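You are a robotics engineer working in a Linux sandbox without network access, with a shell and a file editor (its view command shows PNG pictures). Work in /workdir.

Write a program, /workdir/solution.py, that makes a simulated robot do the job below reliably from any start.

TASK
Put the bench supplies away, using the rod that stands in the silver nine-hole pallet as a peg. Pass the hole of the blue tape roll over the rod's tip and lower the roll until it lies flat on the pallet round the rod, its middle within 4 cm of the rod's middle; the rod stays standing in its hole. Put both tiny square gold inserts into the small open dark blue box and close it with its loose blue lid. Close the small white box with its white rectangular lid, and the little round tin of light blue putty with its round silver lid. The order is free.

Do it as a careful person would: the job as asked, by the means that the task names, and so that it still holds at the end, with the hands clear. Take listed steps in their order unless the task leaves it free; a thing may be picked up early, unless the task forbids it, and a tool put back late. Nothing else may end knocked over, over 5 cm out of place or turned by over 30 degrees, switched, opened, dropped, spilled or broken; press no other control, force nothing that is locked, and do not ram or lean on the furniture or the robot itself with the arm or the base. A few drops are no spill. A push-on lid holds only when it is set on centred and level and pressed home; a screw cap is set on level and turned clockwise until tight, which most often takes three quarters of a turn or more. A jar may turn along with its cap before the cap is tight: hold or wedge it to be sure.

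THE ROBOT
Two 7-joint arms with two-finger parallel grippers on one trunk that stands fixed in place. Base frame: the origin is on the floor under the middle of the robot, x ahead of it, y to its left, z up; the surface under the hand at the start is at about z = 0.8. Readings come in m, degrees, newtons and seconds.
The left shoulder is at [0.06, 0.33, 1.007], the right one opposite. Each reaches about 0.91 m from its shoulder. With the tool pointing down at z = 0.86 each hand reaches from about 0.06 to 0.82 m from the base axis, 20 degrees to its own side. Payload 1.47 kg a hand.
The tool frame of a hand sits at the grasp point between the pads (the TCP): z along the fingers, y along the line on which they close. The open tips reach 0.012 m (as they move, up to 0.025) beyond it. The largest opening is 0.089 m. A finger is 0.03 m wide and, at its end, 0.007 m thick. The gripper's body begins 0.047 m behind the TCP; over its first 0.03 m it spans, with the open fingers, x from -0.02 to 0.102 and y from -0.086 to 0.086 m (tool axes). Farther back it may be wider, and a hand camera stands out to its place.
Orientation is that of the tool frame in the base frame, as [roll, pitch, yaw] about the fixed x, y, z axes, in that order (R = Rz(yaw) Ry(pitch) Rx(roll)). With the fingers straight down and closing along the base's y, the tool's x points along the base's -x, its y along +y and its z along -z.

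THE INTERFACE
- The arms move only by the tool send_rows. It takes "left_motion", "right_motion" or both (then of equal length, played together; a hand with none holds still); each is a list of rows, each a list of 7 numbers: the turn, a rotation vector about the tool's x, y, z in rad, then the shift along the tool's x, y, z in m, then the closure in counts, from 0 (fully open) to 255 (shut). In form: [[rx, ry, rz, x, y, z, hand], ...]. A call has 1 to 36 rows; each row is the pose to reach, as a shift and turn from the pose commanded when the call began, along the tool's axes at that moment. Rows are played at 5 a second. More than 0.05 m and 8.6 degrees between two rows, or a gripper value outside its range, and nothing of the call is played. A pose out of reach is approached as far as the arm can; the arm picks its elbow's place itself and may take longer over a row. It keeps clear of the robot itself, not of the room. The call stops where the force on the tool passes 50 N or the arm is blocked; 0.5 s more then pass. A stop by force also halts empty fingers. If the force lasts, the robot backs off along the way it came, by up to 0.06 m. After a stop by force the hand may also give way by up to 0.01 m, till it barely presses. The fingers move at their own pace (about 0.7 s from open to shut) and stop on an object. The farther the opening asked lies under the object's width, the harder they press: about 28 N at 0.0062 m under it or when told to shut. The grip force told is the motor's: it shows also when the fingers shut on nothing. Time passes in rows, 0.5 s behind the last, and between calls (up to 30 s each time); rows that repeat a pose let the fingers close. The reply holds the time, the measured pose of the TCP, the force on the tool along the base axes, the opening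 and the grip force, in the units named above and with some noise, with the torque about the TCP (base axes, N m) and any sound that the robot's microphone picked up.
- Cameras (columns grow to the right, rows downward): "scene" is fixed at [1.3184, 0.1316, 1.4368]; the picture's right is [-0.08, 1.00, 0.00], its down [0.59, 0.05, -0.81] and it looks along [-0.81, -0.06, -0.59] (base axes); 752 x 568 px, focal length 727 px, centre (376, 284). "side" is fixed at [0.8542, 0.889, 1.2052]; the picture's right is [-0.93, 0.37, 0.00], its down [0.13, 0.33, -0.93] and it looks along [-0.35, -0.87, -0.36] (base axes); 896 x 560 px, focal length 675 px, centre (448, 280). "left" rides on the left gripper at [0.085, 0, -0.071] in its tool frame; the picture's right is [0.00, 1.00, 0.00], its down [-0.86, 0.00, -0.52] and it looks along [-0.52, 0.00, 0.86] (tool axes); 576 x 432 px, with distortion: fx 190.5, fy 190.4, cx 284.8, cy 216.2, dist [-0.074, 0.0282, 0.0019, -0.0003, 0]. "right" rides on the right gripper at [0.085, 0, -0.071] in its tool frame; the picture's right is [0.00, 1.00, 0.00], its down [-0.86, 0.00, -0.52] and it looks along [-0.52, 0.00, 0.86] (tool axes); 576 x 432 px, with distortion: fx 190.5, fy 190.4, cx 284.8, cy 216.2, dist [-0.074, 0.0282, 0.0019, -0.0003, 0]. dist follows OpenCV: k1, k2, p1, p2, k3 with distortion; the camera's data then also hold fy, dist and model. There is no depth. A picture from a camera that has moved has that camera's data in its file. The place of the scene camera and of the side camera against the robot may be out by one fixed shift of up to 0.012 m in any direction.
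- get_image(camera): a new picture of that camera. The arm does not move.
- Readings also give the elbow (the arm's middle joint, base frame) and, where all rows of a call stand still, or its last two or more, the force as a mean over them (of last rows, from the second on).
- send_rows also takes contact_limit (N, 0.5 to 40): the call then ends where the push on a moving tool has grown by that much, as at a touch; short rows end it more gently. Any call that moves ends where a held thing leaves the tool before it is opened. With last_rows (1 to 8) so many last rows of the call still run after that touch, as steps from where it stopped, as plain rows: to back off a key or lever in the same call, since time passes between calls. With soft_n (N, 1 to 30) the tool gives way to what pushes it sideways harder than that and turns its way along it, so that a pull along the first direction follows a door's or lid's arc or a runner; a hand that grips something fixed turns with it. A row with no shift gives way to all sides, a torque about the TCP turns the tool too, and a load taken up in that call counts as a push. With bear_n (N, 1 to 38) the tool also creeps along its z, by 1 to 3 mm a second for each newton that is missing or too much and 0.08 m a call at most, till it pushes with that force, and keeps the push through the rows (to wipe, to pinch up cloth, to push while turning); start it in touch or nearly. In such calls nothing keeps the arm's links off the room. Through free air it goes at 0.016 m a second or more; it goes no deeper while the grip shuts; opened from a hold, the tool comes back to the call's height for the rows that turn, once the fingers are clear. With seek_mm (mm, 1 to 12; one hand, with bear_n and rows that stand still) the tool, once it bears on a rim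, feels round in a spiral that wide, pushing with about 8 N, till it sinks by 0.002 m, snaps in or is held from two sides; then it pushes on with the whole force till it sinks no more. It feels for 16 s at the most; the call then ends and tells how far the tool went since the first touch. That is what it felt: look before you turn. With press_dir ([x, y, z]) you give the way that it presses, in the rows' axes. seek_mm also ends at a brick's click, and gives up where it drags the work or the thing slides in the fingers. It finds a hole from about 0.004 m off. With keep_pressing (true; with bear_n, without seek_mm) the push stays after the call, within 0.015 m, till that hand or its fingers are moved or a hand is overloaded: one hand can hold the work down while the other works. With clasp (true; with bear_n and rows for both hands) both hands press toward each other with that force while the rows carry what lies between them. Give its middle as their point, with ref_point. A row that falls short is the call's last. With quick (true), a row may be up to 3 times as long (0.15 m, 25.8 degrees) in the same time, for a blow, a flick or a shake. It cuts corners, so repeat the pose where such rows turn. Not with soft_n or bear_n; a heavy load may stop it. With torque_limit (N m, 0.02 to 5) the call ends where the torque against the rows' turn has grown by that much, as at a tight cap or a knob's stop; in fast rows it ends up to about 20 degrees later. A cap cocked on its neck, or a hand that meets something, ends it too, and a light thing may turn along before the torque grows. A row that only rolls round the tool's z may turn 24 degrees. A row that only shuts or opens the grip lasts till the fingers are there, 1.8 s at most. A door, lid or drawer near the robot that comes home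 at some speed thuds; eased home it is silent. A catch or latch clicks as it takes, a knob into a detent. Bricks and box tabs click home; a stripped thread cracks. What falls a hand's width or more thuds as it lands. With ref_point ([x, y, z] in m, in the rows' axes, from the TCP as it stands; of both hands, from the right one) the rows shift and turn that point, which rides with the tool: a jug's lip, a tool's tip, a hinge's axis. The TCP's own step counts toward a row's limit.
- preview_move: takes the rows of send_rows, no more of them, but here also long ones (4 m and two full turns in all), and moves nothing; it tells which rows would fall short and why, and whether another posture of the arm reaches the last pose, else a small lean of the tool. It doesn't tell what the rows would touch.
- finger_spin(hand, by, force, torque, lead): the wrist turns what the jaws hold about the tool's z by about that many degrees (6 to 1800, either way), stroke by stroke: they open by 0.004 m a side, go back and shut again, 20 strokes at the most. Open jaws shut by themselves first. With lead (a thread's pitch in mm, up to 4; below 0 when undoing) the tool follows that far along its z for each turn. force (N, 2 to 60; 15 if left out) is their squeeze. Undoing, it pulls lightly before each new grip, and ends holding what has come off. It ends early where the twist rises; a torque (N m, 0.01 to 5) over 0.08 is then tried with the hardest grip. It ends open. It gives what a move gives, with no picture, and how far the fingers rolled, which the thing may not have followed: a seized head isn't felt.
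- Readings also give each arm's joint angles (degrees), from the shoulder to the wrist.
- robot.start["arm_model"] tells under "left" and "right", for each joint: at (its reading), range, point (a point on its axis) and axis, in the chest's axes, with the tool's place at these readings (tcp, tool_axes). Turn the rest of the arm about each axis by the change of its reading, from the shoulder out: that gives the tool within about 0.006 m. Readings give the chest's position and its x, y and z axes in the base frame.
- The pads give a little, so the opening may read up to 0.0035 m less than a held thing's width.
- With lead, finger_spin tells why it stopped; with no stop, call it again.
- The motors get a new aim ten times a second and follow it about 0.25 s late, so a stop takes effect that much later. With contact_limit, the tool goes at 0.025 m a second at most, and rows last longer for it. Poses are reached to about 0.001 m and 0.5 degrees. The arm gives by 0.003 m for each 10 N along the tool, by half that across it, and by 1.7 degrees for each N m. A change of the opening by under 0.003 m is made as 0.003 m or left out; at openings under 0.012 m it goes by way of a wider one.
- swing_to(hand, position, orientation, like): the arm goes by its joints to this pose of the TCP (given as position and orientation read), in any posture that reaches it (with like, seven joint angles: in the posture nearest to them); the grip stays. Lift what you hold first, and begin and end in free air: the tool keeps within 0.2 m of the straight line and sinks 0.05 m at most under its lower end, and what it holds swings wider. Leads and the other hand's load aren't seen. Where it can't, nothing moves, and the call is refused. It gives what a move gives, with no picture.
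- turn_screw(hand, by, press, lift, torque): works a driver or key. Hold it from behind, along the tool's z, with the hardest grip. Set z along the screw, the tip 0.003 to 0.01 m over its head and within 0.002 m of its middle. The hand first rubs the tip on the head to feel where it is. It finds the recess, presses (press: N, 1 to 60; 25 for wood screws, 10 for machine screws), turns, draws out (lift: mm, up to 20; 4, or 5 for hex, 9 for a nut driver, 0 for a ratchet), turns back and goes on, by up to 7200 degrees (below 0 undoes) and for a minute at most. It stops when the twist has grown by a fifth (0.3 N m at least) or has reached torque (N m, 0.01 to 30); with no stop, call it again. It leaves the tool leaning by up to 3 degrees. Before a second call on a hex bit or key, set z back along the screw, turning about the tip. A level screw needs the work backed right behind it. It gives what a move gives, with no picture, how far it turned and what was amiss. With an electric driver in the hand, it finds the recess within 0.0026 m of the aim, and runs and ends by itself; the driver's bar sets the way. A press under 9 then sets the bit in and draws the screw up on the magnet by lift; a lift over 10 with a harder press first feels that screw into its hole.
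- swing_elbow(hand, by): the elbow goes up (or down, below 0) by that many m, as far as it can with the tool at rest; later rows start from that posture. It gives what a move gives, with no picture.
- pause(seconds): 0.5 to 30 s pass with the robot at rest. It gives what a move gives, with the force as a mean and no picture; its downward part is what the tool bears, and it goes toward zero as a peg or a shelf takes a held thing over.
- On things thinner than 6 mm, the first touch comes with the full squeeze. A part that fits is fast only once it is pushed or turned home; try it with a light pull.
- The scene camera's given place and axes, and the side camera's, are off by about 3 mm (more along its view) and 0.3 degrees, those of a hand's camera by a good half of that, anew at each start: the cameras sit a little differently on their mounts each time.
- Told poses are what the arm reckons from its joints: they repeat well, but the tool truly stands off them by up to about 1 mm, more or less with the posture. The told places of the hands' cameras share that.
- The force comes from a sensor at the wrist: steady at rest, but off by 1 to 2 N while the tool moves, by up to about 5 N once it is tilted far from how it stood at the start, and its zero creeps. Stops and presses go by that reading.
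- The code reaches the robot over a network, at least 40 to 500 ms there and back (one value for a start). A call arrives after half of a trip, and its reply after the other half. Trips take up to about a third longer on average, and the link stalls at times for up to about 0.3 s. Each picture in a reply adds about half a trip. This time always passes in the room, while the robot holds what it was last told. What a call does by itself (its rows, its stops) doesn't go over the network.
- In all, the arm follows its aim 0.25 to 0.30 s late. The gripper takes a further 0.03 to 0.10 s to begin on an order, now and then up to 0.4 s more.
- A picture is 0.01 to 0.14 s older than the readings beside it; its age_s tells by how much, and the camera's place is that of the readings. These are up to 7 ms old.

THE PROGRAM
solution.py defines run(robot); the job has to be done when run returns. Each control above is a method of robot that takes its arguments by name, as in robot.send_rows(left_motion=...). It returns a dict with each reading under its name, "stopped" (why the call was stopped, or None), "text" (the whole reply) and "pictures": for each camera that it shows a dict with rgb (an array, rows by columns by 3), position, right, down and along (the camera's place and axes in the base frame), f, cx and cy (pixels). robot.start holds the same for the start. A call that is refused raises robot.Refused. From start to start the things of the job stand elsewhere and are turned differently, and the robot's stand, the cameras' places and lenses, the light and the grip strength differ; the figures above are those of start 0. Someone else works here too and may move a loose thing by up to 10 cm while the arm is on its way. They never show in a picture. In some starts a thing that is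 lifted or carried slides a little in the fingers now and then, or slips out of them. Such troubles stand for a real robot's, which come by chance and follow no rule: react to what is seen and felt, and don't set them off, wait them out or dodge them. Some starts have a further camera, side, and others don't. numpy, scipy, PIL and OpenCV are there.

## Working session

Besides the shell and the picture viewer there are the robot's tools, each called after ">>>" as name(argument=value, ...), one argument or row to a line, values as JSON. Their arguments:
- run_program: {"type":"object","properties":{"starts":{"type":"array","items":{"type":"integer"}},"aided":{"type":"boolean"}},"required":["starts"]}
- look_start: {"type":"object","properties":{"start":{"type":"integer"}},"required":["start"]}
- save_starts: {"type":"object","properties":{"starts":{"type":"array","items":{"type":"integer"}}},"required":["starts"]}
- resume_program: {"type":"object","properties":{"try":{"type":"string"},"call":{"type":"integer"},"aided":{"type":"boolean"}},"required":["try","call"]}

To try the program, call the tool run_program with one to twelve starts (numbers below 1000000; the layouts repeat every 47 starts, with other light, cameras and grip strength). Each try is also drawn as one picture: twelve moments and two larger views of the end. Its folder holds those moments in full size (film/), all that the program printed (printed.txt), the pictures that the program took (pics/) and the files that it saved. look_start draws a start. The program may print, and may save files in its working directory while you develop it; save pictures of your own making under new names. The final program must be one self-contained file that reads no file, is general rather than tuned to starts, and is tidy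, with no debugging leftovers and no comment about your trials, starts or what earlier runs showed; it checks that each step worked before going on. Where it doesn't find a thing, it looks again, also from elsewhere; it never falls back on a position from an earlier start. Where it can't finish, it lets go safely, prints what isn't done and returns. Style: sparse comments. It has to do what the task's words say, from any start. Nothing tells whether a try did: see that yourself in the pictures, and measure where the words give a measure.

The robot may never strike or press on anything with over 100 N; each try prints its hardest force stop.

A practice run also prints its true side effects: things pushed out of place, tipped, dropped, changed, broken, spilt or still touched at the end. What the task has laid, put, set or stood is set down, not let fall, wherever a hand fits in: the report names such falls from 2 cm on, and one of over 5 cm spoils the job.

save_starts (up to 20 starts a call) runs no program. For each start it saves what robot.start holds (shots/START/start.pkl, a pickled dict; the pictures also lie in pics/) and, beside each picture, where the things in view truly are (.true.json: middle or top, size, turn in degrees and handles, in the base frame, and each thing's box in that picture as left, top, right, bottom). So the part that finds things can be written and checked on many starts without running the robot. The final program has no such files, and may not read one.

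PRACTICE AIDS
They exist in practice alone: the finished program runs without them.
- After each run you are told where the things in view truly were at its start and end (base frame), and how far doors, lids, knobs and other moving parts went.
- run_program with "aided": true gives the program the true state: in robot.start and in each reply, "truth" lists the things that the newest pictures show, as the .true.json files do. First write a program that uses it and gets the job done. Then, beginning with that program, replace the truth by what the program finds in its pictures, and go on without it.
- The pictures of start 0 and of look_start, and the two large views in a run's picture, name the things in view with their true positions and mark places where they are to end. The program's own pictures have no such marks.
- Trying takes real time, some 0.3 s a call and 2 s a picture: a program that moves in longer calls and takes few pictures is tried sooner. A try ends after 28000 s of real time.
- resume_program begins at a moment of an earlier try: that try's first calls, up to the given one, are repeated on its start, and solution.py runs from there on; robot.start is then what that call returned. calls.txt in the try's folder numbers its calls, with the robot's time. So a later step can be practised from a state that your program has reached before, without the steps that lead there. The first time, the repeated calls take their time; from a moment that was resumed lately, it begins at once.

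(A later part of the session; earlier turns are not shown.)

>>> run_program(
  starts=[247,248,249,250,251,252,253,254,255,256,257,258],
)

```text
start 247: the program ran to its end; ended at 386 s after 205 calls; force stops 0; side effects: none; picture: runs/043_start247/film.png
truly, at the start (base frame, m): masking tape middle [0.66, 0.053, 0.812], turned -33.0 degrees; aluminium rod pallet middle [0.743, -0.311, 0.833], turned -121.0 degrees; square carbide insert middle [0.722, 0.151, 0.802], turned -63.0 degrees; insert box middle [0.598, 0.174, 0.823], turned -173.0 degrees; square carbide insert middle [0.683, 0.333, 0.802], turned -40.0 degrees; label box middle [0.594, 0.348, 0.822], turned 56.0 degrees; putty tin middle [0.571, -0.17, 0.806], turned 170.0 degrees; machine hatch door middle [0.44, -0.596, 1.366], slid to 0.0 (shut 0.0, open 0.37); measuring spindle middle [0.4, -0.77, 1.124], turned to 0.0 degrees (shut 0.0, open 360.0); insert box lid middle [0.42, 0.277, 0.806], turned 180.0 degrees; ruby tipped master pin middle [0.43, -0.43, 0.852], turned 180.0 degrees; label box lid middle [0.42, 0.147, 0.806], turned 180.0 degrees; master pin stand middle [0.43, -0.43, 0.82], turned 180.0 degrees; felt oiling block middle [0.44, 0.45, 0.812], turned -165.0 degrees; putty tin lid middle [0.42, 0.017, 0.803], turned 180.0 degrees
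truly, at the end (base frame, m): masking tape middle [0.711, -0.266, 0.877], turned -33.0 degrees; aluminium rod pallet middle [0.743, -0.311, 0.833], turned -121.0 degrees; square carbide insert middle [0.595, 0.174, 0.804], turned -80.0 degrees; insert box middle [0.595, 0.175, 0.823], turned -175.0 degrees; square carbide insert middle [0.598, 0.176, 0.809], turned -87.0 degrees; label box middle [0.595, 0.347, 0.822], turned 56.0 degrees; putty tin middle [0.573, -0.169, 0.806], turned 167.0 degrees; ruby tipped master pin middle [0.43, -0.43, 0.852], turned 180.0 degrees; master pin stand middle [0.43, -0.43, 0.82], turned 180.0 degrees; label box lid middle [0.595, 0.347, 0.84], turned -124.0 degrees; machine hatch door middle [0.44, -0.596, 1.366], slid to 0.0 (shut 0.0, open 0.37); felt oiling block middle [0.44, 0.45, 0.812], turned -165.0 degrees; insert box lid middle [0.595, 0.175, 0.843], turned -175.0 degrees; putty tin lid middle [0.573, -0.169, 0.81], turned 156.0 degrees; carbide rod blank middle [0.726, -0.257, 0.894], turned -121.0 degrees; rubber stamp middle [0.45, 0.6, 0.839], turned -100.0 degrees
truly, parts that move: machine hatch door slides from 0 (shut) to 370 (open) mm: 0 at the start, 0 to 0 on the way, 0 at the end; measuring spindle turns from 0 (shut) to 360 (open) degrees: 0 at the start, 0 to 0 on the way, 0 at the end; reset button slides from 0 (shut) to 4 (open) mm: -0 at the start, -0 to -0 on the way, -0 at the end; demagnetiser lid turns from 0 (shut) to 105 (open) degrees: -0 at the start, -0 to -0 on the way, -0 at the end; log-in key turns from 0 (shut) to 90 (open) degrees: 90 at the start, 90 to 90 on the way, 90 at the end; spare key turns from 0 (shut) to 360 (open) degrees: 0 at the start, 0 to 0 on the way, 0 at the end
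second insert: the second insert is not between the fingers
All is put away.

start 248: the program ran to its end; ended at 809 s after 401 calls; force stops 0; side effects: none; picture: runs/043_start248/film.png
truly, at the start (base frame, m): masking tape middle [0.663, -0.193, 0.812], turned 143.0 degrees; aluminium rod pallet middle [0.685, -0.39, 0.833], turned -153.0 degrees; square carbide insert middle [0.559, 0.056, 0.802], turned 158.0 degrees; insert box middle [0.632, 0.162, 0.823], turned 63.0 degrees; square carbide insert middle [0.754, 0.07, 0.802], turned 165.0 degrees; label box middle [0.684, 0.083, 0.822], turned 53.0 degrees; putty tin middle [0.497, -0.121, 0.806], turned -48.0 degrees; putty tin lid middle [0.386, -0.08, 0.803], turned 180.0 degrees; ruby tipped master pin middle [0.43, -0.43, 0.852], turned 180.0 degrees; master pin stand middle [0.43, -0.43, 0.82], turned 180.0 degrees; label box lid middle [0.386, 0.05, 0.806], turned 180.0 degrees; carbide rod blank middle [0.699, -0.335, 0.894], turned -153.0 degrees; insert box lid middle [0.386, 0.18, 0.806], turned 180.0 degrees
truly, at the end (base frame, m): masking tape middle [0.682, -0.335, 0.877], turned 143.0 degrees; aluminium rod pallet middle [0.685, -0.39, 0.833], turned -153.0 degrees; square carbide insert middle [0.617, 0.177, 0.804], turned 96.0 degrees; insert box middle [0.618, 0.171, 0.823], turned 63.0 degrees; square carbide insert middle [0.617, 0.179, 0.809], turned 147.0 degrees; label box middle [0.685, 0.082, 0.822], turned 53.0 degrees; putty tin middle [0.5, -0.12, 0.806], turned -46.0 degrees; ruby tipped master pin middle [0.43, -0.43, 0.852], turned 180.0 degrees; master pin stand middle [0.43, -0.43, 0.82], turned 180.0 degrees; machine hatch door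 middle [0.44, -0.596, 1.366], slid to 0.0 (shut 0.0, open 0.37); felt oiling block middle [0.44, 0.45, 0.812], turned -165.0 degrees; carbide rod blank middle [0.699, -0.335, 0.894], turned -153.0 degrees; insert box lid middle [0.618, 0.171, 0.843], turned -117.0 degrees; putty tin lid middle [0.5, -0.12, 0.81], turned 156.0 degrees; rubber stamp middle [0.45, 0.6, 0.839], turned -100.0 degrees; bench brush middle [0.667, 0.547, 0.822], turned -160.0 degrees
truly, parts that move: machine hatch door slides from 0 (shut) to 370 (open) mm: 0 at the start, 0 to 0 on the way, 0 at the end; station power selector turns from 0 (shut) to 60 (open) degrees: 60 at the start, 60 to 60 on the way, 60 at the end; spare key turns from 0 (shut) to 360 (open) degrees: 0 at the start, 0 to 0 on the way, 0 at the end; measure start button slides from 0 (shut) to 3 (open) mm: -0 at the start, -0 to -0 on the way, -0 at the end; log-in key turns from 0 (shut) to 90 (open) degrees: 90 at the start, 90 to 90 on the way, 90 at the end
white lid: it slipped from the fingers
white lid: it slipped from the fingers
blue lid: the blue lid does not go on
All is put away.

start 249: the program ran to its end; ended at 486 s after 285 calls; force stops 0; side effects: none; picture: runs/043_start249/film.png
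truly, at the start (base frame, m): masking tape middle [0.759, 0.076, 0.812], turned 63.0 degrees; aluminium rod pallet middle [0.617, -0.307, 0.833], turned -146.0 degrees; square carbide insert middle [0.846, 0.241, 0.802], turned 65.0 degrees; insert box middle [0.537, 0.317, 0.823], turned -160.0 degrees; square carbide insert middle [0.609, 0.086, 0.802], turned -41.0 degrees; label box middle [0.615, 0.279, 0.822], turned 156.0 degrees; putty tin middle [0.637, 0.011, 0.806], turned 122.0 degrees; insert box lid middle [0.47, 0.263, 0.806], turned -180.0 degrees; putty tin lid middle [0.47, 0.003, 0.803], turned 180.0 degrees; felt oiling block middle [0.49, 0.45, 0.812], turned -165.0 degrees; label box lid middle [0.47, 0.133, 0.806], turned -180.0 degrees; carbide rod blank middle [0.625, -0.251, 0.894], turned -146.0 degrees; rubber stamp middle [0.5, 0.6, 0.839], turned -100.0 degrees; ruby tipped master pin middle [0.48, -0.43, 0.852], turned -180.0 degrees
truly, at the end (base frame, m): masking tape middle [0.614, -0.261, 0.877], turned 41.0 degrees; aluminium rod pallet middle [0.617, -0.307, 0.833], turned -146.0 degrees; square carbide insert middle [0.525, 0.315, 0.808], turned 111.0 degrees; insert box middle [0.535, 0.32, 0.823], turned -160.0 degrees; square carbide insert middle [0.534, 0.319, 0.804], turned 22.0 degrees; label box middle [0.617, 0.279, 0.822], turned 155.0 degrees; putty tin middle [0.631, 0.013, 0.806], turned 124.0 degrees; ruby tipped master pin middle [0.48, -0.43, 0.852], turned -180.0 degrees; insert box lid middle [0.535, 0.32, 0.843], turned -160.0 degrees; carbide rod blank middle [0.625, -0.251, 0.894], turned -146.0 degrees; master pin stand middle [0.48, -0.43, 0.82], turned -180.0 degrees; machine hatch door middle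 [0.49, -0.595, 1.366], slid to 0.0 (shut 0.0, open 0.37); felt oiling block middle [0.49, 0.45, 0.812], turned -165.0 degrees; label box lid middle [0.617, 0.279, 0.84], turned 156.0 degrees; rubber stamp middle [0.5, 0.6, 0.839], turned -100.0 degrees
truly, parts that move: machine hatch door slides from 0 (shut) to 370 (open) mm: 0 at the start, 0 to 0 on the way, 0 at the end; station power selector turns from 0 (shut) to 60 (open) degrees: 60 at the start, 60 to 60 on the way, 60 at the end; spare key turns from 0 (shut) to 360 (open) degrees: 0 at the start, 0 to 0 on the way, 0 at the end; demagnetiser lid turns from 0 (shut) to 105 (open) degrees: -0 at the start, -0 to -0 on the way, -0 at the end
tin lid: the tin lid is not shut
first insert: it slipped from the fingers
All is put away.

start 250: the program ran to its end; ended at 301 s after 184 calls; force stops 0; side effects: none; picture: runs/043_start250/film.png
truly, at the start (base frame, m): masking tape middle [0.601, -0.106, 0.812], turned 87.0 degrees; aluminium rod pallet middle [0.748, -0.395, 0.833], turned -61.0 degrees; square carbide insert middle [0.797, 0.112, 0.802], turned -3.0 degrees; insert box middle [0.665, 0.22, 0.823], turned 119.0 degrees; square carbide insert middle [0.736, 0.225, 0.802], turned -90.0 degrees; label box middle [0.51, 0.029, 0.822], turned 38.0 degrees; putty tin middle [0.484, -0.199, 0.806], turned 112.0 degrees; putty tin lid middle [0.42, -0.131, 0.803], turned 180.0 degrees; insert box lid middle [0.42, 0.129, 0.806], turned 180.0 degrees; label box lid middle [0.42, -0.001, 0.806], turned 180.0 degrees; ruby tipped master pin middle [0.43, -0.43, 0.852], turned 180.0 degrees; master pin stand middle [0.43, -0.43, 0.82], turned 180.0 degrees; carbide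 rod blank middle [0.693, -0.383, 0.894], turned -61.0 degrees; felt oiling block middle [0.44, 0.45, 0.812], turned -165.0 degrees
truly, at the end (base frame, m): masking tape middle [0.704, -0.368, 0.877], turned 9.0 degrees; aluminium rod pallet middle [0.748, -0.395, 0.833], turned -61.0 degrees; square carbide insert middle [0.672, 0.226, 0.808], turned -56.0 degrees; insert box middle [0.668, 0.215, 0.823], turned 116.0 degrees; square carbide insert middle [0.651, 0.217, 0.808], turned 8.0 degrees; label box middle [0.511, 0.028, 0.822], turned 38.0 degrees; putty tin middle [0.485, -0.199, 0.806], turned 114.0 degrees; ruby tipped master pin middle [0.43, -0.43, 0.852], turned 180.0 degrees; master pin stand middle [0.43, -0.43, 0.82], turned 180.0 degrees; machine hatch door middle [0.44, -0.596, 1.366], slid to 0.0 (shut 0.0, open 0.37); felt oiling block middle [0.44, 0.45, 0.812], turned -165.0 degrees; putty tin lid middle [0.485, -0.199, 0.81], turned -176.0 degrees; carbide rod blank middle [0.693, -0.383, 0.894], turned -61.0 degrees; insert box lid middle [0.668, 0.215, 0.843], turned -64.0 degrees; label box lid middle [0.511, 0.028, 0.84], turned -142.0 degrees; measuring spindle middle [0.4, -0.77, 1.124], turned to 0.0 degrees (shut 0.0, open 360.0)
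truly, parts that move: machine hatch door slides from 0 (shut) to 370 (open) mm: 0 at the start, 0 to 0 on the way, 0 at the end; measuring spindle turns from 0 (shut) to 360 (open) degrees: 0 at the start, 0 to 0 on the way, 0 at the end; spare key turns from 0 (shut) to 360 (open) degrees: 0 at the start, 0 to 0 on the way, 0 at the end; log-in key turns from 0 (shut) to 90 (open) degrees: 90 at the start, 90 to 90 on the way, 90 at the end; measure start button slides from 0 (shut) to 3 (open) mm: -0 at the start, -0 to -0 on the way, -0 at the end; machine emergency stop slides from 0 (shut) to 6 (open) mm: 0 at the start, 0 to 0 on the way, 0 at the end
All is put away.

start 251: the program ran to its end; ended at 448 s after 266 calls; force stops 0; side effects: none; picture: runs/043_start251/film.png
truly, at the start (base frame, m): masking tape middle [0.716, 0.054, 0.812], turned 71.0 degrees; aluminium rod pallet middle [0.721, -0.173, 0.833], turned -160.0 degrees; square carbide insert middle [0.806, 0.294, 0.802], turned 126.0 degrees; insert box middle [0.69, 0.328, 0.823], turned 97.0 degrees; square carbide insert middle [0.76, 0.168, 0.802], turned 36.0 degrees; label box middle [0.666, 0.204, 0.822], turned -104.0 degrees; putty tin middle [0.516, 0.099, 0.806], turned -99.0 degrees; insert box lid middle [0.42, 0.293, 0.806], turned -180.0 degrees; label box lid middle [0.42, 0.163, 0.806], turned -180.0 degrees; putty tin lid middle [0.42, 0.033, 0.803], turned 180.0 degrees; felt oiling block middle [0.44, 0.5, 0.812], turned -165.0 degrees
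truly, at the end (base frame, m): masking tape middle [0.728, -0.128, 0.877], turned 48.0 degrees; aluminium rod pallet middle [0.721, -0.173, 0.833], turned -160.0 degrees; square carbide insert middle [0.678, 0.323, 0.804], turned 92.0 degrees; insert box middle [0.69, 0.327, 0.823], turned 98.0 degrees; square carbide insert middle [0.705, 0.329, 0.804], turned 99.0 degrees; label box middle [0.667, 0.204, 0.822], turned -104.0 degrees; putty tin middle [0.517, 0.098, 0.806], turned -99.0 degrees; ruby tipped master pin middle [0.43, -0.38, 0.852], turned -180.0 degrees; machine hatch door middle [0.44, -0.545, 1.366], slid to 0.0 (shut 0.0, open 0.37); master pin stand middle [0.43, -0.38, 0.82], turned -180.0 degrees; felt oiling block middle [0.44, 0.5, 0.812], turned -165.0 degrees; measuring spindle middle [0.4, -0.72, 1.124], turned to 0.0 degrees (shut 0.0, open 360.0); insert box lid middle [0.69, 0.327, 0.843], turned -82.0 degrees; label box lid middle [0.667, 0.204, 0.84], turned -104.0 degrees; putty tin lid middle [0.517, 0.098, 0.81], turned -156.0 degrees; rubber stamp middle [0.45, 0.65, 0.839], turned -100.0 degrees
truly, parts that move: machine hatch door slides from 0 (shut) to 370 (open) mm: 0 at the start, 0 to 0 on the way, 0 at the end; measuring spindle turns from 0 (shut) to 360 (open) degrees: 0 at the start, 0 to 0 on the way, 0 at the end; station power selector turns from 0 (shut) to 60 (open) degrees: 60 at the start, 60 to 60 on the way, 60 at the end; demagnetiser lid turns from 0 (shut) to 105 (open) degrees: -0 at the start, -0 to -0 on the way, -0 at the end
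white lid: it slipped from the fingers
All is put away.

start 252: the program ran to its end; ended at 307 s after 182 calls; force stops 0; side effects: none; picture: runs/043_start252/film.png
truly, at the start (base frame, m): masking tape middle [0.669, -0.014, 0.812], turned -70.0 degrees; aluminium rod pallet middle [0.694, -0.184, 0.833], turned 0.0 degrees; square carbide insert middle [0.663, 0.117, 0.802], turned 38.0 degrees; insert box middle [0.746, 0.126, 0.823], turned -96.0 degrees; square carbide insert middle [0.834, 0.166, 0.802], turned 56.0 degrees; label box middle [0.596, 0.097, 0.822], turned 107.0 degrees; putty tin middle [0.796, 0.006, 0.806], turned -92.0 degrees; ruby tipped master pin middle [0.48, -0.48, 0.852], turned 180.0 degrees; master pin stand middle [0.48, -0.48, 0.82], turned 180.0 degrees; insert box lid middle [0.47, 0.238, 0.806], turned 180.0 degrees; label box lid middle [0.47, 0.108, 0.806], turned 180.0 degrees; machine hatch door middle [0.49, -0.646, 1.366], slid to 0.0 (shut 0.0, open 0.37); putty tin lid middle [0.47, -0.022, 0.803], turned 180.0 degrees; felt oiling block middle [0.49, 0.4, 0.812], turned -165.0 degrees
truly, at the end (base frame, m): masking tape middle [0.66, -0.21, 0.877], turned -89.0 degrees; aluminium rod pallet middle [0.694, -0.184, 0.833], turned 0.0 degrees; square carbide insert middle [0.757, 0.121, 0.804], turned 178.0 degrees; insert box middle [0.748, 0.126, 0.823], turned -96.0 degrees; square carbide insert middle [0.735, 0.127, 0.804], turned 59.0 degrees; label box middle [0.597, 0.096, 0.822], turned 107.0 degrees; putty tin middle [0.798, 0.005, 0.806], turned -92.0 degrees; ruby tipped master pin middle [0.48, -0.48, 0.852], turned 180.0 degrees; felt oiling block middle [0.49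, 0.4, 0.812], turned -165.0 degrees; carbide rod blank middle [0.657, -0.226, 0.894], turned 0.0 degrees; master pin stand middle [0.48, -0.48, 0.82], turned 180.0 degrees; rubber stamp middle [0.5, 0.55, 0.839], turned -100.0 degrees; machine hatch door middle [0.49, -0.646, 1.366], slid to 0.0 (shut 0.0, open 0.37); label box lid middle [0.597, 0.096, 0.84], turned 107.0 degrees; bench brush middle [0.717, 0.497, 0.822], turned -160.0 degrees
truly, parts that move: machine hatch door slides from 0 (shut) to 370 (open) mm: 0 at the start, 0 to 0 on the way, 0 at the end; station power selector turns from 0 (shut) to 60 (open) degrees: 60 at the start, 60 to 60 on the way, 60 at the end
All is put away.

start 253: the program ran to its end; ended at 316 s after 199 calls; force stops 0; side effects: none; picture: runs/043_start253/film.png
truly, at the start (base frame, m): masking tape middle [0.732, -0.001, 0.812], turned -107.0 degrees; aluminium rod pallet middle [0.611, -0.303, 0.833], turned 150.0 degrees; square carbide insert middle [0.485, 0.231, 0.802], turned 103.0 degrees; insert box middle [0.553, 0.156, 0.823], turned -179.0 degrees; square carbide insert middle [0.572, 0.102, 0.802], turned -17.0 degrees; label box middle [0.619, -0.094, 0.822], turned 121.0 degrees; putty tin middle [0.613, 0.051, 0.806], turned 26.0 degrees; insert box lid middle [0.42, 0.094, 0.806], turned 180.0 degrees; putty tin lid middle [0.42, -0.166, 0.803], turned 180.0 degrees; label box lid middle [0.42, -0.036, 0.806], turned 180.0 degrees; felt oiling block middle [0.44, 0.4, 0.812], turned -165.0 degrees; carbide rod blank middle [0.664, -0.285, 0.894], turned 150.0 degrees; ruby tipped master pin middle [0.43, -0.48, 0.852], turned 180.0 degrees; master pin stand middle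 [0.43, -0.48, 0.82], turned 180.0 degrees; rubber stamp middle [0.45, 0.55, 0.839], turned -100.0 degrees; bench brush middle [0.667, 0.497, 0.822], turned -160.0 degrees
truly, at the end (base frame, m): masking tape middle [0.652, -0.279, 0.877], turned -149.0 degrees; aluminium rod pallet middle [0.611, -0.303, 0.833], turned 150.0 degrees; square carbide insert middle [0.547, 0.159, 0.804], turned 88.0 degrees; insert box middle [0.553, 0.159, 0.823], turned -178.0 degrees; square carbide insert middle [0.559, 0.155, 0.807], turned -2.0 degrees; label box middle [0.62, -0.094, 0.822], turned 121.0 degrees; putty tin middle [0.615, 0.052, 0.806], turned 28.0 degrees; ruby tipped master pin middle [0.43, -0.48, 0.852], turned 180.0 degrees; felt oiling block middle [0.44, 0.4, 0.812], turned -165.0 degrees; carbide rod blank middle [0.664, -0.285, 0.894], turned 150.0 degrees; master pin stand middle [0.43, -0.48, 0.82], turned 180.0 degrees; insert box lid middle [0.553, 0.159, 0.843], turned -178.0 degrees; machine hatch door middle [0.44, -0.646, 1.366], slid to 0.0 (shut 0.0, open 0.37); label box lid middle [0.62, -0.094, 0.84], turned 121.0 degrees
truly, parts that move: machine hatch door slides from 0 (shut) to 370 (open) mm: 0 at the start, 0 to 0 on the way, 0 at the end; station power selector turns from 0 (shut) to 60 (open) degrees: 60 at the start, 60 to 60 on the way, 60 at the end
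tape roll: the tape roll is not between the fingers
All is put away.

start 254: the program ran to its end; ended at 365 s after 221 calls; force stops 0; side effects: none; picture: runs/043_start254/film.png
truly, at the start (base frame, m): masking tape middle [0.668, -0.013, 0.812], turned 93.0 degrees; aluminium rod pallet middle [0.591, -0.234, 0.833], turned -61.0 degrees; square carbide insert middle [0.749, 0.133, 0.802], turned 113.0 degrees; insert box middle [0.659, 0.314, 0.823], turned -58.0 degrees; square carbide insert middle [0.714, 0.275, 0.802], turned -114.0 degrees; label box middle [0.561, 0.083, 0.822], turned -129.0 degrees; putty tin middle [0.534, -0.049, 0.806], turned 164.0 degrees; ruby tipped master pin middle [0.43, -0.43, 0.852], turned 180.0 degrees; chuck jaw middle [0.4, -0.757, 1.145], slid to -0.0 (shut 0.0, open 0.003); measuring spindle middle [0.4, -0.77, 1.124], turned to 0.0 degrees (shut 0.0, open 360.0); master pin stand middle [0.43, -0.43, 0.82], turned 180.0 degrees; machine hatch door middle [0.44, -0.596, 1.366], slid to 0.0 (shut 0.0, open 0.37); insert box lid middle [0.42, 0.246, 0.806], turned 180.0 degrees; felt oiling block middle [0.44, 0.45, 0.812], turned -165.0 degrees; label box lid middle [0.42, 0.116, 0.806], turned 180.0 degrees; carbide rod blank middle [0.536, -0.221, 0.894], turned -61.0 degrees
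truly, at the end (base frame, m): masking tape middle [0.547, -0.207, 0.877], turned 53.0 degrees; aluminium rod pallet middle [0.591, -0.234, 0.833], turned -61.0 degrees; square carbide insert middle [0.649, 0.318, 0.804], turned -167.0 degrees; insert box middle [0.65, 0.312, 0.823], turned -58.0 degrees; square carbide insert middle [0.636, 0.31, 0.804], turned -71.0 degrees; label box middle [0.562, 0.082, 0.822], turned -129.0 degrees; putty tin middle [0.535, -0.053, 0.806], turned 169.0 degrees; carbide rod blank middle [0.536, -0.221, 0.894], turned -61.0 degrees; ruby tipped master pin middle [0.43, -0.43, 0.852], turned 180.0 degrees; master pin stand middle [0.43, -0.43, 0.82], turned 180.0 degrees; machine hatch door middle [0.44, -0.596, 1.366], slid to 0.0 (shut 0.0, open 0.37); felt oiling block middle [0.44, 0.45, 0.812], turned -165.0 degrees; insert box lid middle [0.65, 0.312, 0.843], turned 122.0 degrees; label box lid middle [0.562, 0.082, 0.84], turned -129.0 degrees; rubber stamp middle [0.45, 0.6, 0.839], turned -100.0 degrees; chuck jaw middle [0.4, -0.757, 1.145], slid to -0.0 (shut 0.0, open 0.003)
truly, parts that move: chuck jaw slides from 0 (shut) to 3 (open) mm: -0 at the start, -0 to -0 on the way, -0 at the end; measuring spindle turns from 0 (shut) to 360 (open) degrees: 0 at the start, 0 to 0 on the way, 0 at the end; machine hatch door slides from 0 (shut) to 370 (open) mm: 0 at the start, 0 to 0 on the way, 0 at the end
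first insert: the first insert is not between the fingers
All is put away.

start 255: the program ran to its end; ended at 367 s after 224 calls; force stops 0; side effects: none; picture: runs/043_start255/film.png
truly, at the start (base frame, m): masking tape middle [0.65, -0.123, 0.812], turned -175.0 degrees; aluminium rod pallet middle [0.612, -0.289, 0.833], turned -107.0 degrees; square carbide insert middle [0.633, 0.282, 0.802], turned -137.0 degrees; insert box middle [0.725, 0.341, 0.823], turned 152.0 degrees; square carbide insert middle [0.552, 0.005, 0.802], turned 165.0 degrees; label box middle [0.564, 0.104, 0.822], turned -112.0 degrees; putty tin middle [0.683, 0.136, 0.806], turned 97.0 degrees; insert box lid middle [0.42, 0.283, 0.806], turned 180.0 degrees; ruby tipped master pin middle [0.43, -0.43, 0.852], turned 180.0 degrees; machine hatch door middle [0.44, -0.596, 1.366], slid to 0.0 (shut 0.0, open 0.37); label box lid middle [0.42, 0.153, 0.806], turned 180.0 degrees; master pin stand middle [0.43, -0.43, 0.82], turned 180.0 degrees; felt oiling block middle [0.44, 0.45, 0.812], turned -165.0 degrees; putty tin lid middle [0.42, 0.023, 0.803], turned 180.0 degrees; carbide rod blank middle [0.583, -0.241, 0.894], turned -107.0 degrees; rubber stamp middle [0.45, 0.6, 0.839], turned -100.0 degrees
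truly, at the end (base frame, m): masking tape middle [0.571, -0.254, 0.877], turned -154.0 degrees; aluminium rod pallet middle [0.612, -0.289, 0.833], turned -107.0 degrees; square carbide insert middle [0.734, 0.339, 0.807], turned -109.0 degrees; insert box middle [0.729, 0.34, 0.823], turned 153.0 degrees; square carbide insert middle [0.723, 0.341, 0.804], turned 161.0 degrees; label box middle [0.567, 0.106, 0.822], turned -113.0 degrees; putty tin middle [0.687, 0.137, 0.806], turned 105.0 degrees; carbide rod blank middle [0.583, -0.241, 0.894], turned -107.0 degrees; ruby tipped master pin middle [0.43, -0.43, 0.852], turned 180.0 degrees; master pin stand middle [0.43, -0.43, 0.82], turned 180.0 degrees; machine hatch door middle [0.44, -0.596, 1.366], slid to 0.0 (shut 0.0, open 0.37); felt oiling block middle [0.44, 0.45, 0.812], turned -165.0 degrees; label box lid middle [0.567, 0.106, 0.84], turned -113.0 degrees; rubber stamp middle [0.45, 0.6, 0.839], turned -100.0 degrees; insert box lid middle [0.729, 0.34, 0.843], turned 153.0 degrees; bench brush middle [0.667, 0.547, 0.822], turned -160.0 degrees
truly, parts that move: machine hatch door slides from 0 (shut) to 370 (open) mm: 0 at the start, 0 to 0 on the way, 0 at the end; spare key turns from 0 (shut) to 360 (open) degrees: 0 at the start, 0 to 0 on the way, 0 at the end
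white lid: it slipped from the fingers
second insert: it slipped from the fingers
All is put away.

start 256: the program ran to its end; ended at 303 s after 179 calls; force stops 0; side effects: none; picture: runs/043_start256/film.png
truly, at the start (base frame, m): masking tape middle [0.717, -0.008, 0.812], turned -84.0 degrees; aluminium rod pallet middle [0.63, -0.238, 0.833], turned -131.0 degrees; square carbide insert middle [0.661, 0.122, 0.802], turned -75.0 degrees; insert box middle [0.525, 0.098, 0.823], turned 75.0 degrees; square carbide insert middle [0.661, 0.082, 0.802], turned -149.0 degrees; label box middle [0.629, 0.27, 0.822], turned -154.0 degrees; putty tin middle [0.429, -0.188, 0.806], turned -47.0 degrees; insert box lid middle [0.42, 0.241, 0.806], turned 180.0 degrees; label box lid middle [0.42, 0.111, 0.806], turned 180.0 degrees; putty tin lid middle [0.42, -0.019, 0.803], turned 180.0 degrees; carbide rod blank middle [0.623, -0.182, 0.894], turned -131.0 degrees; felt oiling block middle [0.44, 0.45, 0.812], turned -165.0 degrees; ruby tipped master pin middle [0.43, -0.43, 0.852], turned 180.0 degrees; master pin stand middle [0.43, -0.43, 0.82], turned 180.0 degrees; rubber stamp middle [0.45, 0.6, 0.839], turned -100.0 degrees
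truly, at the end (base frame, m): masking tape middle [0.615, -0.194, 0.877], turned -84.0 degrees; aluminium rod pallet middle [0.63, -0.238, 0.833], turned -131.0 degrees; square carbide insert middle [0.524, 0.105, 0.807], turned -94.0 degrees; insert box middle [0.527, 0.099, 0.823], turned 74.0 degrees; square carbide insert middle [0.525, 0.093, 0.804], turned 88.0 degrees; label box middle [0.63, 0.264, 0.822], turned -155.0 degrees; putty tin middle [0.429, -0.188, 0.806], turned -48.0 degrees; ruby tipped master pin middle [0.43, -0.43, 0.852], turned 180.0 degrees; master pin stand middle [0.43, -0.43, 0.82], turned 180.0 degrees; machine hatch door middle [0.44, -0.596, 1.366], slid to 0.0 (shut 0.0, open 0.37); felt oiling block middle [0.44, 0.45, 0.812], turned -165.0 degrees; carbide rod blank middle [0.623, -0.182, 0.894], turned -131.0 degrees; putty tin lid middle [0.429, -0.188, 0.81], turned 157.0 degrees; label box lid middle [0.63, 0.264, 0.84], turned -155.0 degrees; insert box lid middle [0.527, 0.099, 0.843], turned -106.0 degrees; rubber stamp middle [0.45, 0.6, 0.839], turned -100.0 degrees
truly, parts that move: machine hatch door slides from 0 (shut) to 370 (open) mm: 0 at the start, 0 to 0 on the way, 0 at the end
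All is put away.

start 257: the program ran to its end; ended at 289 s after 186 calls; force stops 0; side effects: none; picture: runs/043_start257/film.png
truly, at the start (base frame, m): masking tape middle [0.624, 0.118, 0.812], turned 68.0 degrees; aluminium rod pallet middle [0.532, -0.246, 0.833], turned -114.0 degrees; square carbide insert middle [0.748, 0.182, 0.802], turned -37.0 degrees; insert box middle [0.54, 0.262, 0.823], turned -37.0 degrees; square carbide insert middle [0.542, 0.334, 0.802], turned 29.0 degrees; label box middle [0.624, 0.294, 0.822], turned 135.0 degrees; putty tin middle [0.478, -0.024, 0.806], turned -107.0 degrees; carbide rod blank middle [0.509, -0.195, 0.894], turned -114.0 degrees; putty tin lid middle [0.42, 0.042, 0.803], turned 180.0 degrees; insert box lid middle [0.42, 0.302, 0.806], turned 180.0 degrees; label box lid middle [0.42, 0.172, 0.806], turned 180.0 degrees; felt oiling block middle [0.44, 0.45, 0.812], turned -165.0 degrees; rubber stamp middle [0.45, 0.6, 0.839], turned -100.0 degrees
truly, at the end (base frame, m): masking tape middle [0.496, -0.206, 0.877], turned 48.0 degrees; aluminium rod pallet middle [0.532, -0.246, 0.833], turned -114.0 degrees; square carbide insert middle [0.545, 0.278, 0.804], turned -3.0 degrees; insert box middle [0.541, 0.265, 0.823], turned -36.0 degrees; square carbide insert middle [0.544, 0.263, 0.804], turned 68.0 degrees; label box middle [0.626, 0.294, 0.822], turned 134.0 degrees; putty tin middle [0.48, -0.026, 0.806], turned -104.0 degrees; carbide rod blank middle [0.509, -0.195, 0.894], turned -114.0 degrees; ruby tipped master pin middle [0.43, -0.43, 0.852], turned 180.0 degrees; insert box lid middle [0.541, 0.265, 0.843], turned 144.0 degrees; master pin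 stand middle [0.43, -0.43, 0.82], turned 180.0 degrees; machine hatch door middle [0.44, -0.596, 1.366], slid to 0.0 (shut 0.0, open 0.37); felt oiling block middle [0.44, 0.45, 0.812], turned -165.0 degrees; label box lid middle [0.626, 0.294, 0.84], turned 134.0 degrees; rubber stamp middle [0.45, 0.6, 0.839], turned -100.0 degrees; bench brush middle [0.667, 0.547, 0.822], turned -160.0 degrees
truly, parts that move: machine hatch door slides from 0 (shut) to 370 (open) mm: 0 at the start, 0 to 0 on the way, 0 at the end; demagnetiser lid turns from 0 (shut) to 105 (open) degrees: -0 at the start, -0 to -0 on the way, -0 at the end; measuring spindle turns from 0 (shut) to 360 (open) degrees: 0 at the start, 0 to 0 on the way, 0 at the end
All is put away.

start 258: the program ran to its end; ended at 318 s after 186 calls; force stops 0; side effects: none; picture: runs/043_start258/film.png
truly, at the start (base frame, m): masking tape middle [0.781, -0.219, 0.812], turned 49.0 degrees; aluminium rod pallet middle [0.725, 0.01, 0.833], turned 91.0 degrees; square carbide insert middle [0.722, 0.108, 0.802], turned -34.0 degrees; insert box middle [0.779, 0.263, 0.823], turned 163.0 degrees; square carbide insert middle [0.859, 0.285, 0.802], turned -102.0 degrees; label box middle [0.54, 0.183, 0.822], turned 106.0 degrees; putty tin middle [0.536, -0.077, 0.806], turned -108.0 degrees; ruby tipped master pin middle [0.48, -0.48, 0.852], turned -180.0 degrees; master pin stand middle [0.48, -0.48, 0.82], turned -180.0 degrees; measuring spindle middle [0.45, -0.82, 1.124], turned to 0.0 degrees (shut 0.0, open 360.0); machine hatch door middle [0.49, -0.645, 1.366], slid to 0.0 (shut 0.0, open 0.37); label box lid middle [0.47, 0.145, 0.806], turned -180.0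 degrees; insert box lid middle [0.47, 0.275, 0.806], turned -180.0 degrees; putty tin lid middle [0.47, 0.015, 0.803], turned 180.0 degrees; felt oiling block middle [0.49, 0.4, 0.812], turned -165.0 degrees
truly, at the end (base frame, m): masking tape middle [0.752, -0.026, 0.877], turned 50.0 degrees; aluminium rod pallet middle [0.725, 0.01, 0.833], turned 91.0 degrees; square carbide insert middle [0.78, 0.271, 0.804], turned -15.0 degrees; insert box middle [0.781, 0.263, 0.823], turned 161.0 degrees; square carbide insert middle [0.788, 0.264, 0.808], turned -113.0 degrees; label box middle [0.54, 0.185, 0.822], turned 106.0 degrees; putty tin middle [0.541, -0.077, 0.806], turned -101.0 degrees; ruby tipped master pin middle [0.48, -0.48, 0.852], turned -180.0 degrees; felt oiling block middle [0.49, 0.4, 0.812], turned -165.0 degrees; label box lid middle [0.54, 0.185, 0.84], turned 106.0 degrees; master pin stand middle [0.48, -0.48, 0.82], turned -180.0 degrees; machine hatch door middle [0.49, -0.645, 1.366], slid to 0.0 (shut 0.0, open 0.37); putty tin lid middle [0.541, -0.077, 0.81], turned -176.0 degrees; bench brush middle [0.717, 0.497, 0.822], turned -160.0 degrees
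truly, parts that move: measuring spindle turns from 0 (shut) to 360 (open) degrees: 0 at the start, 0 to 0 on the way, 0 at the end; machine hatch door slides from 0 (shut) to 370 (open) mm: 0 at the start, 0 to 0 on the way, 0 at the end; station power selector turns from 0 (shut) to 60 (open) degrees: 60 at the start, 60 to 60 on the way, 60 at the end; demagnetiser lid turns from 0 (shut) to 105 (open) degrees: -0 at the start, -0 to -0 on the way, -0 at the end
All is put away.
```

View /workdir/v/c.png

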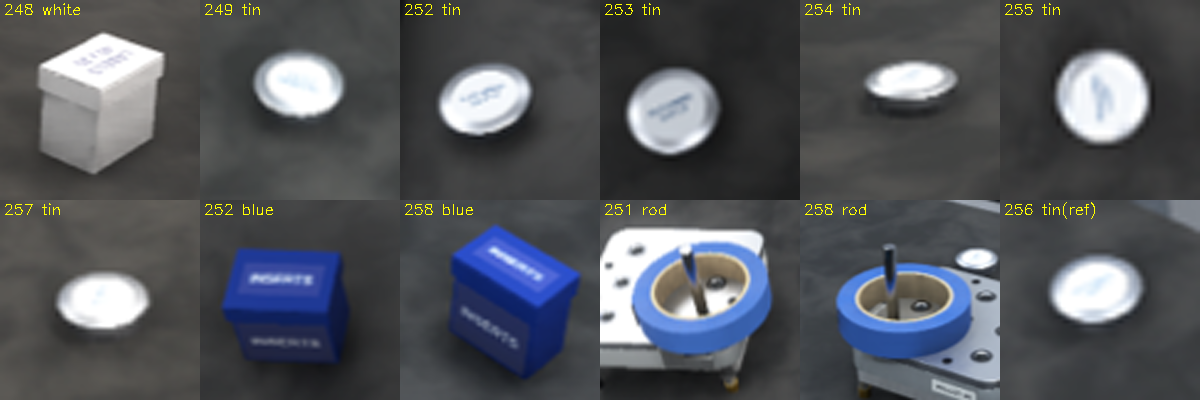

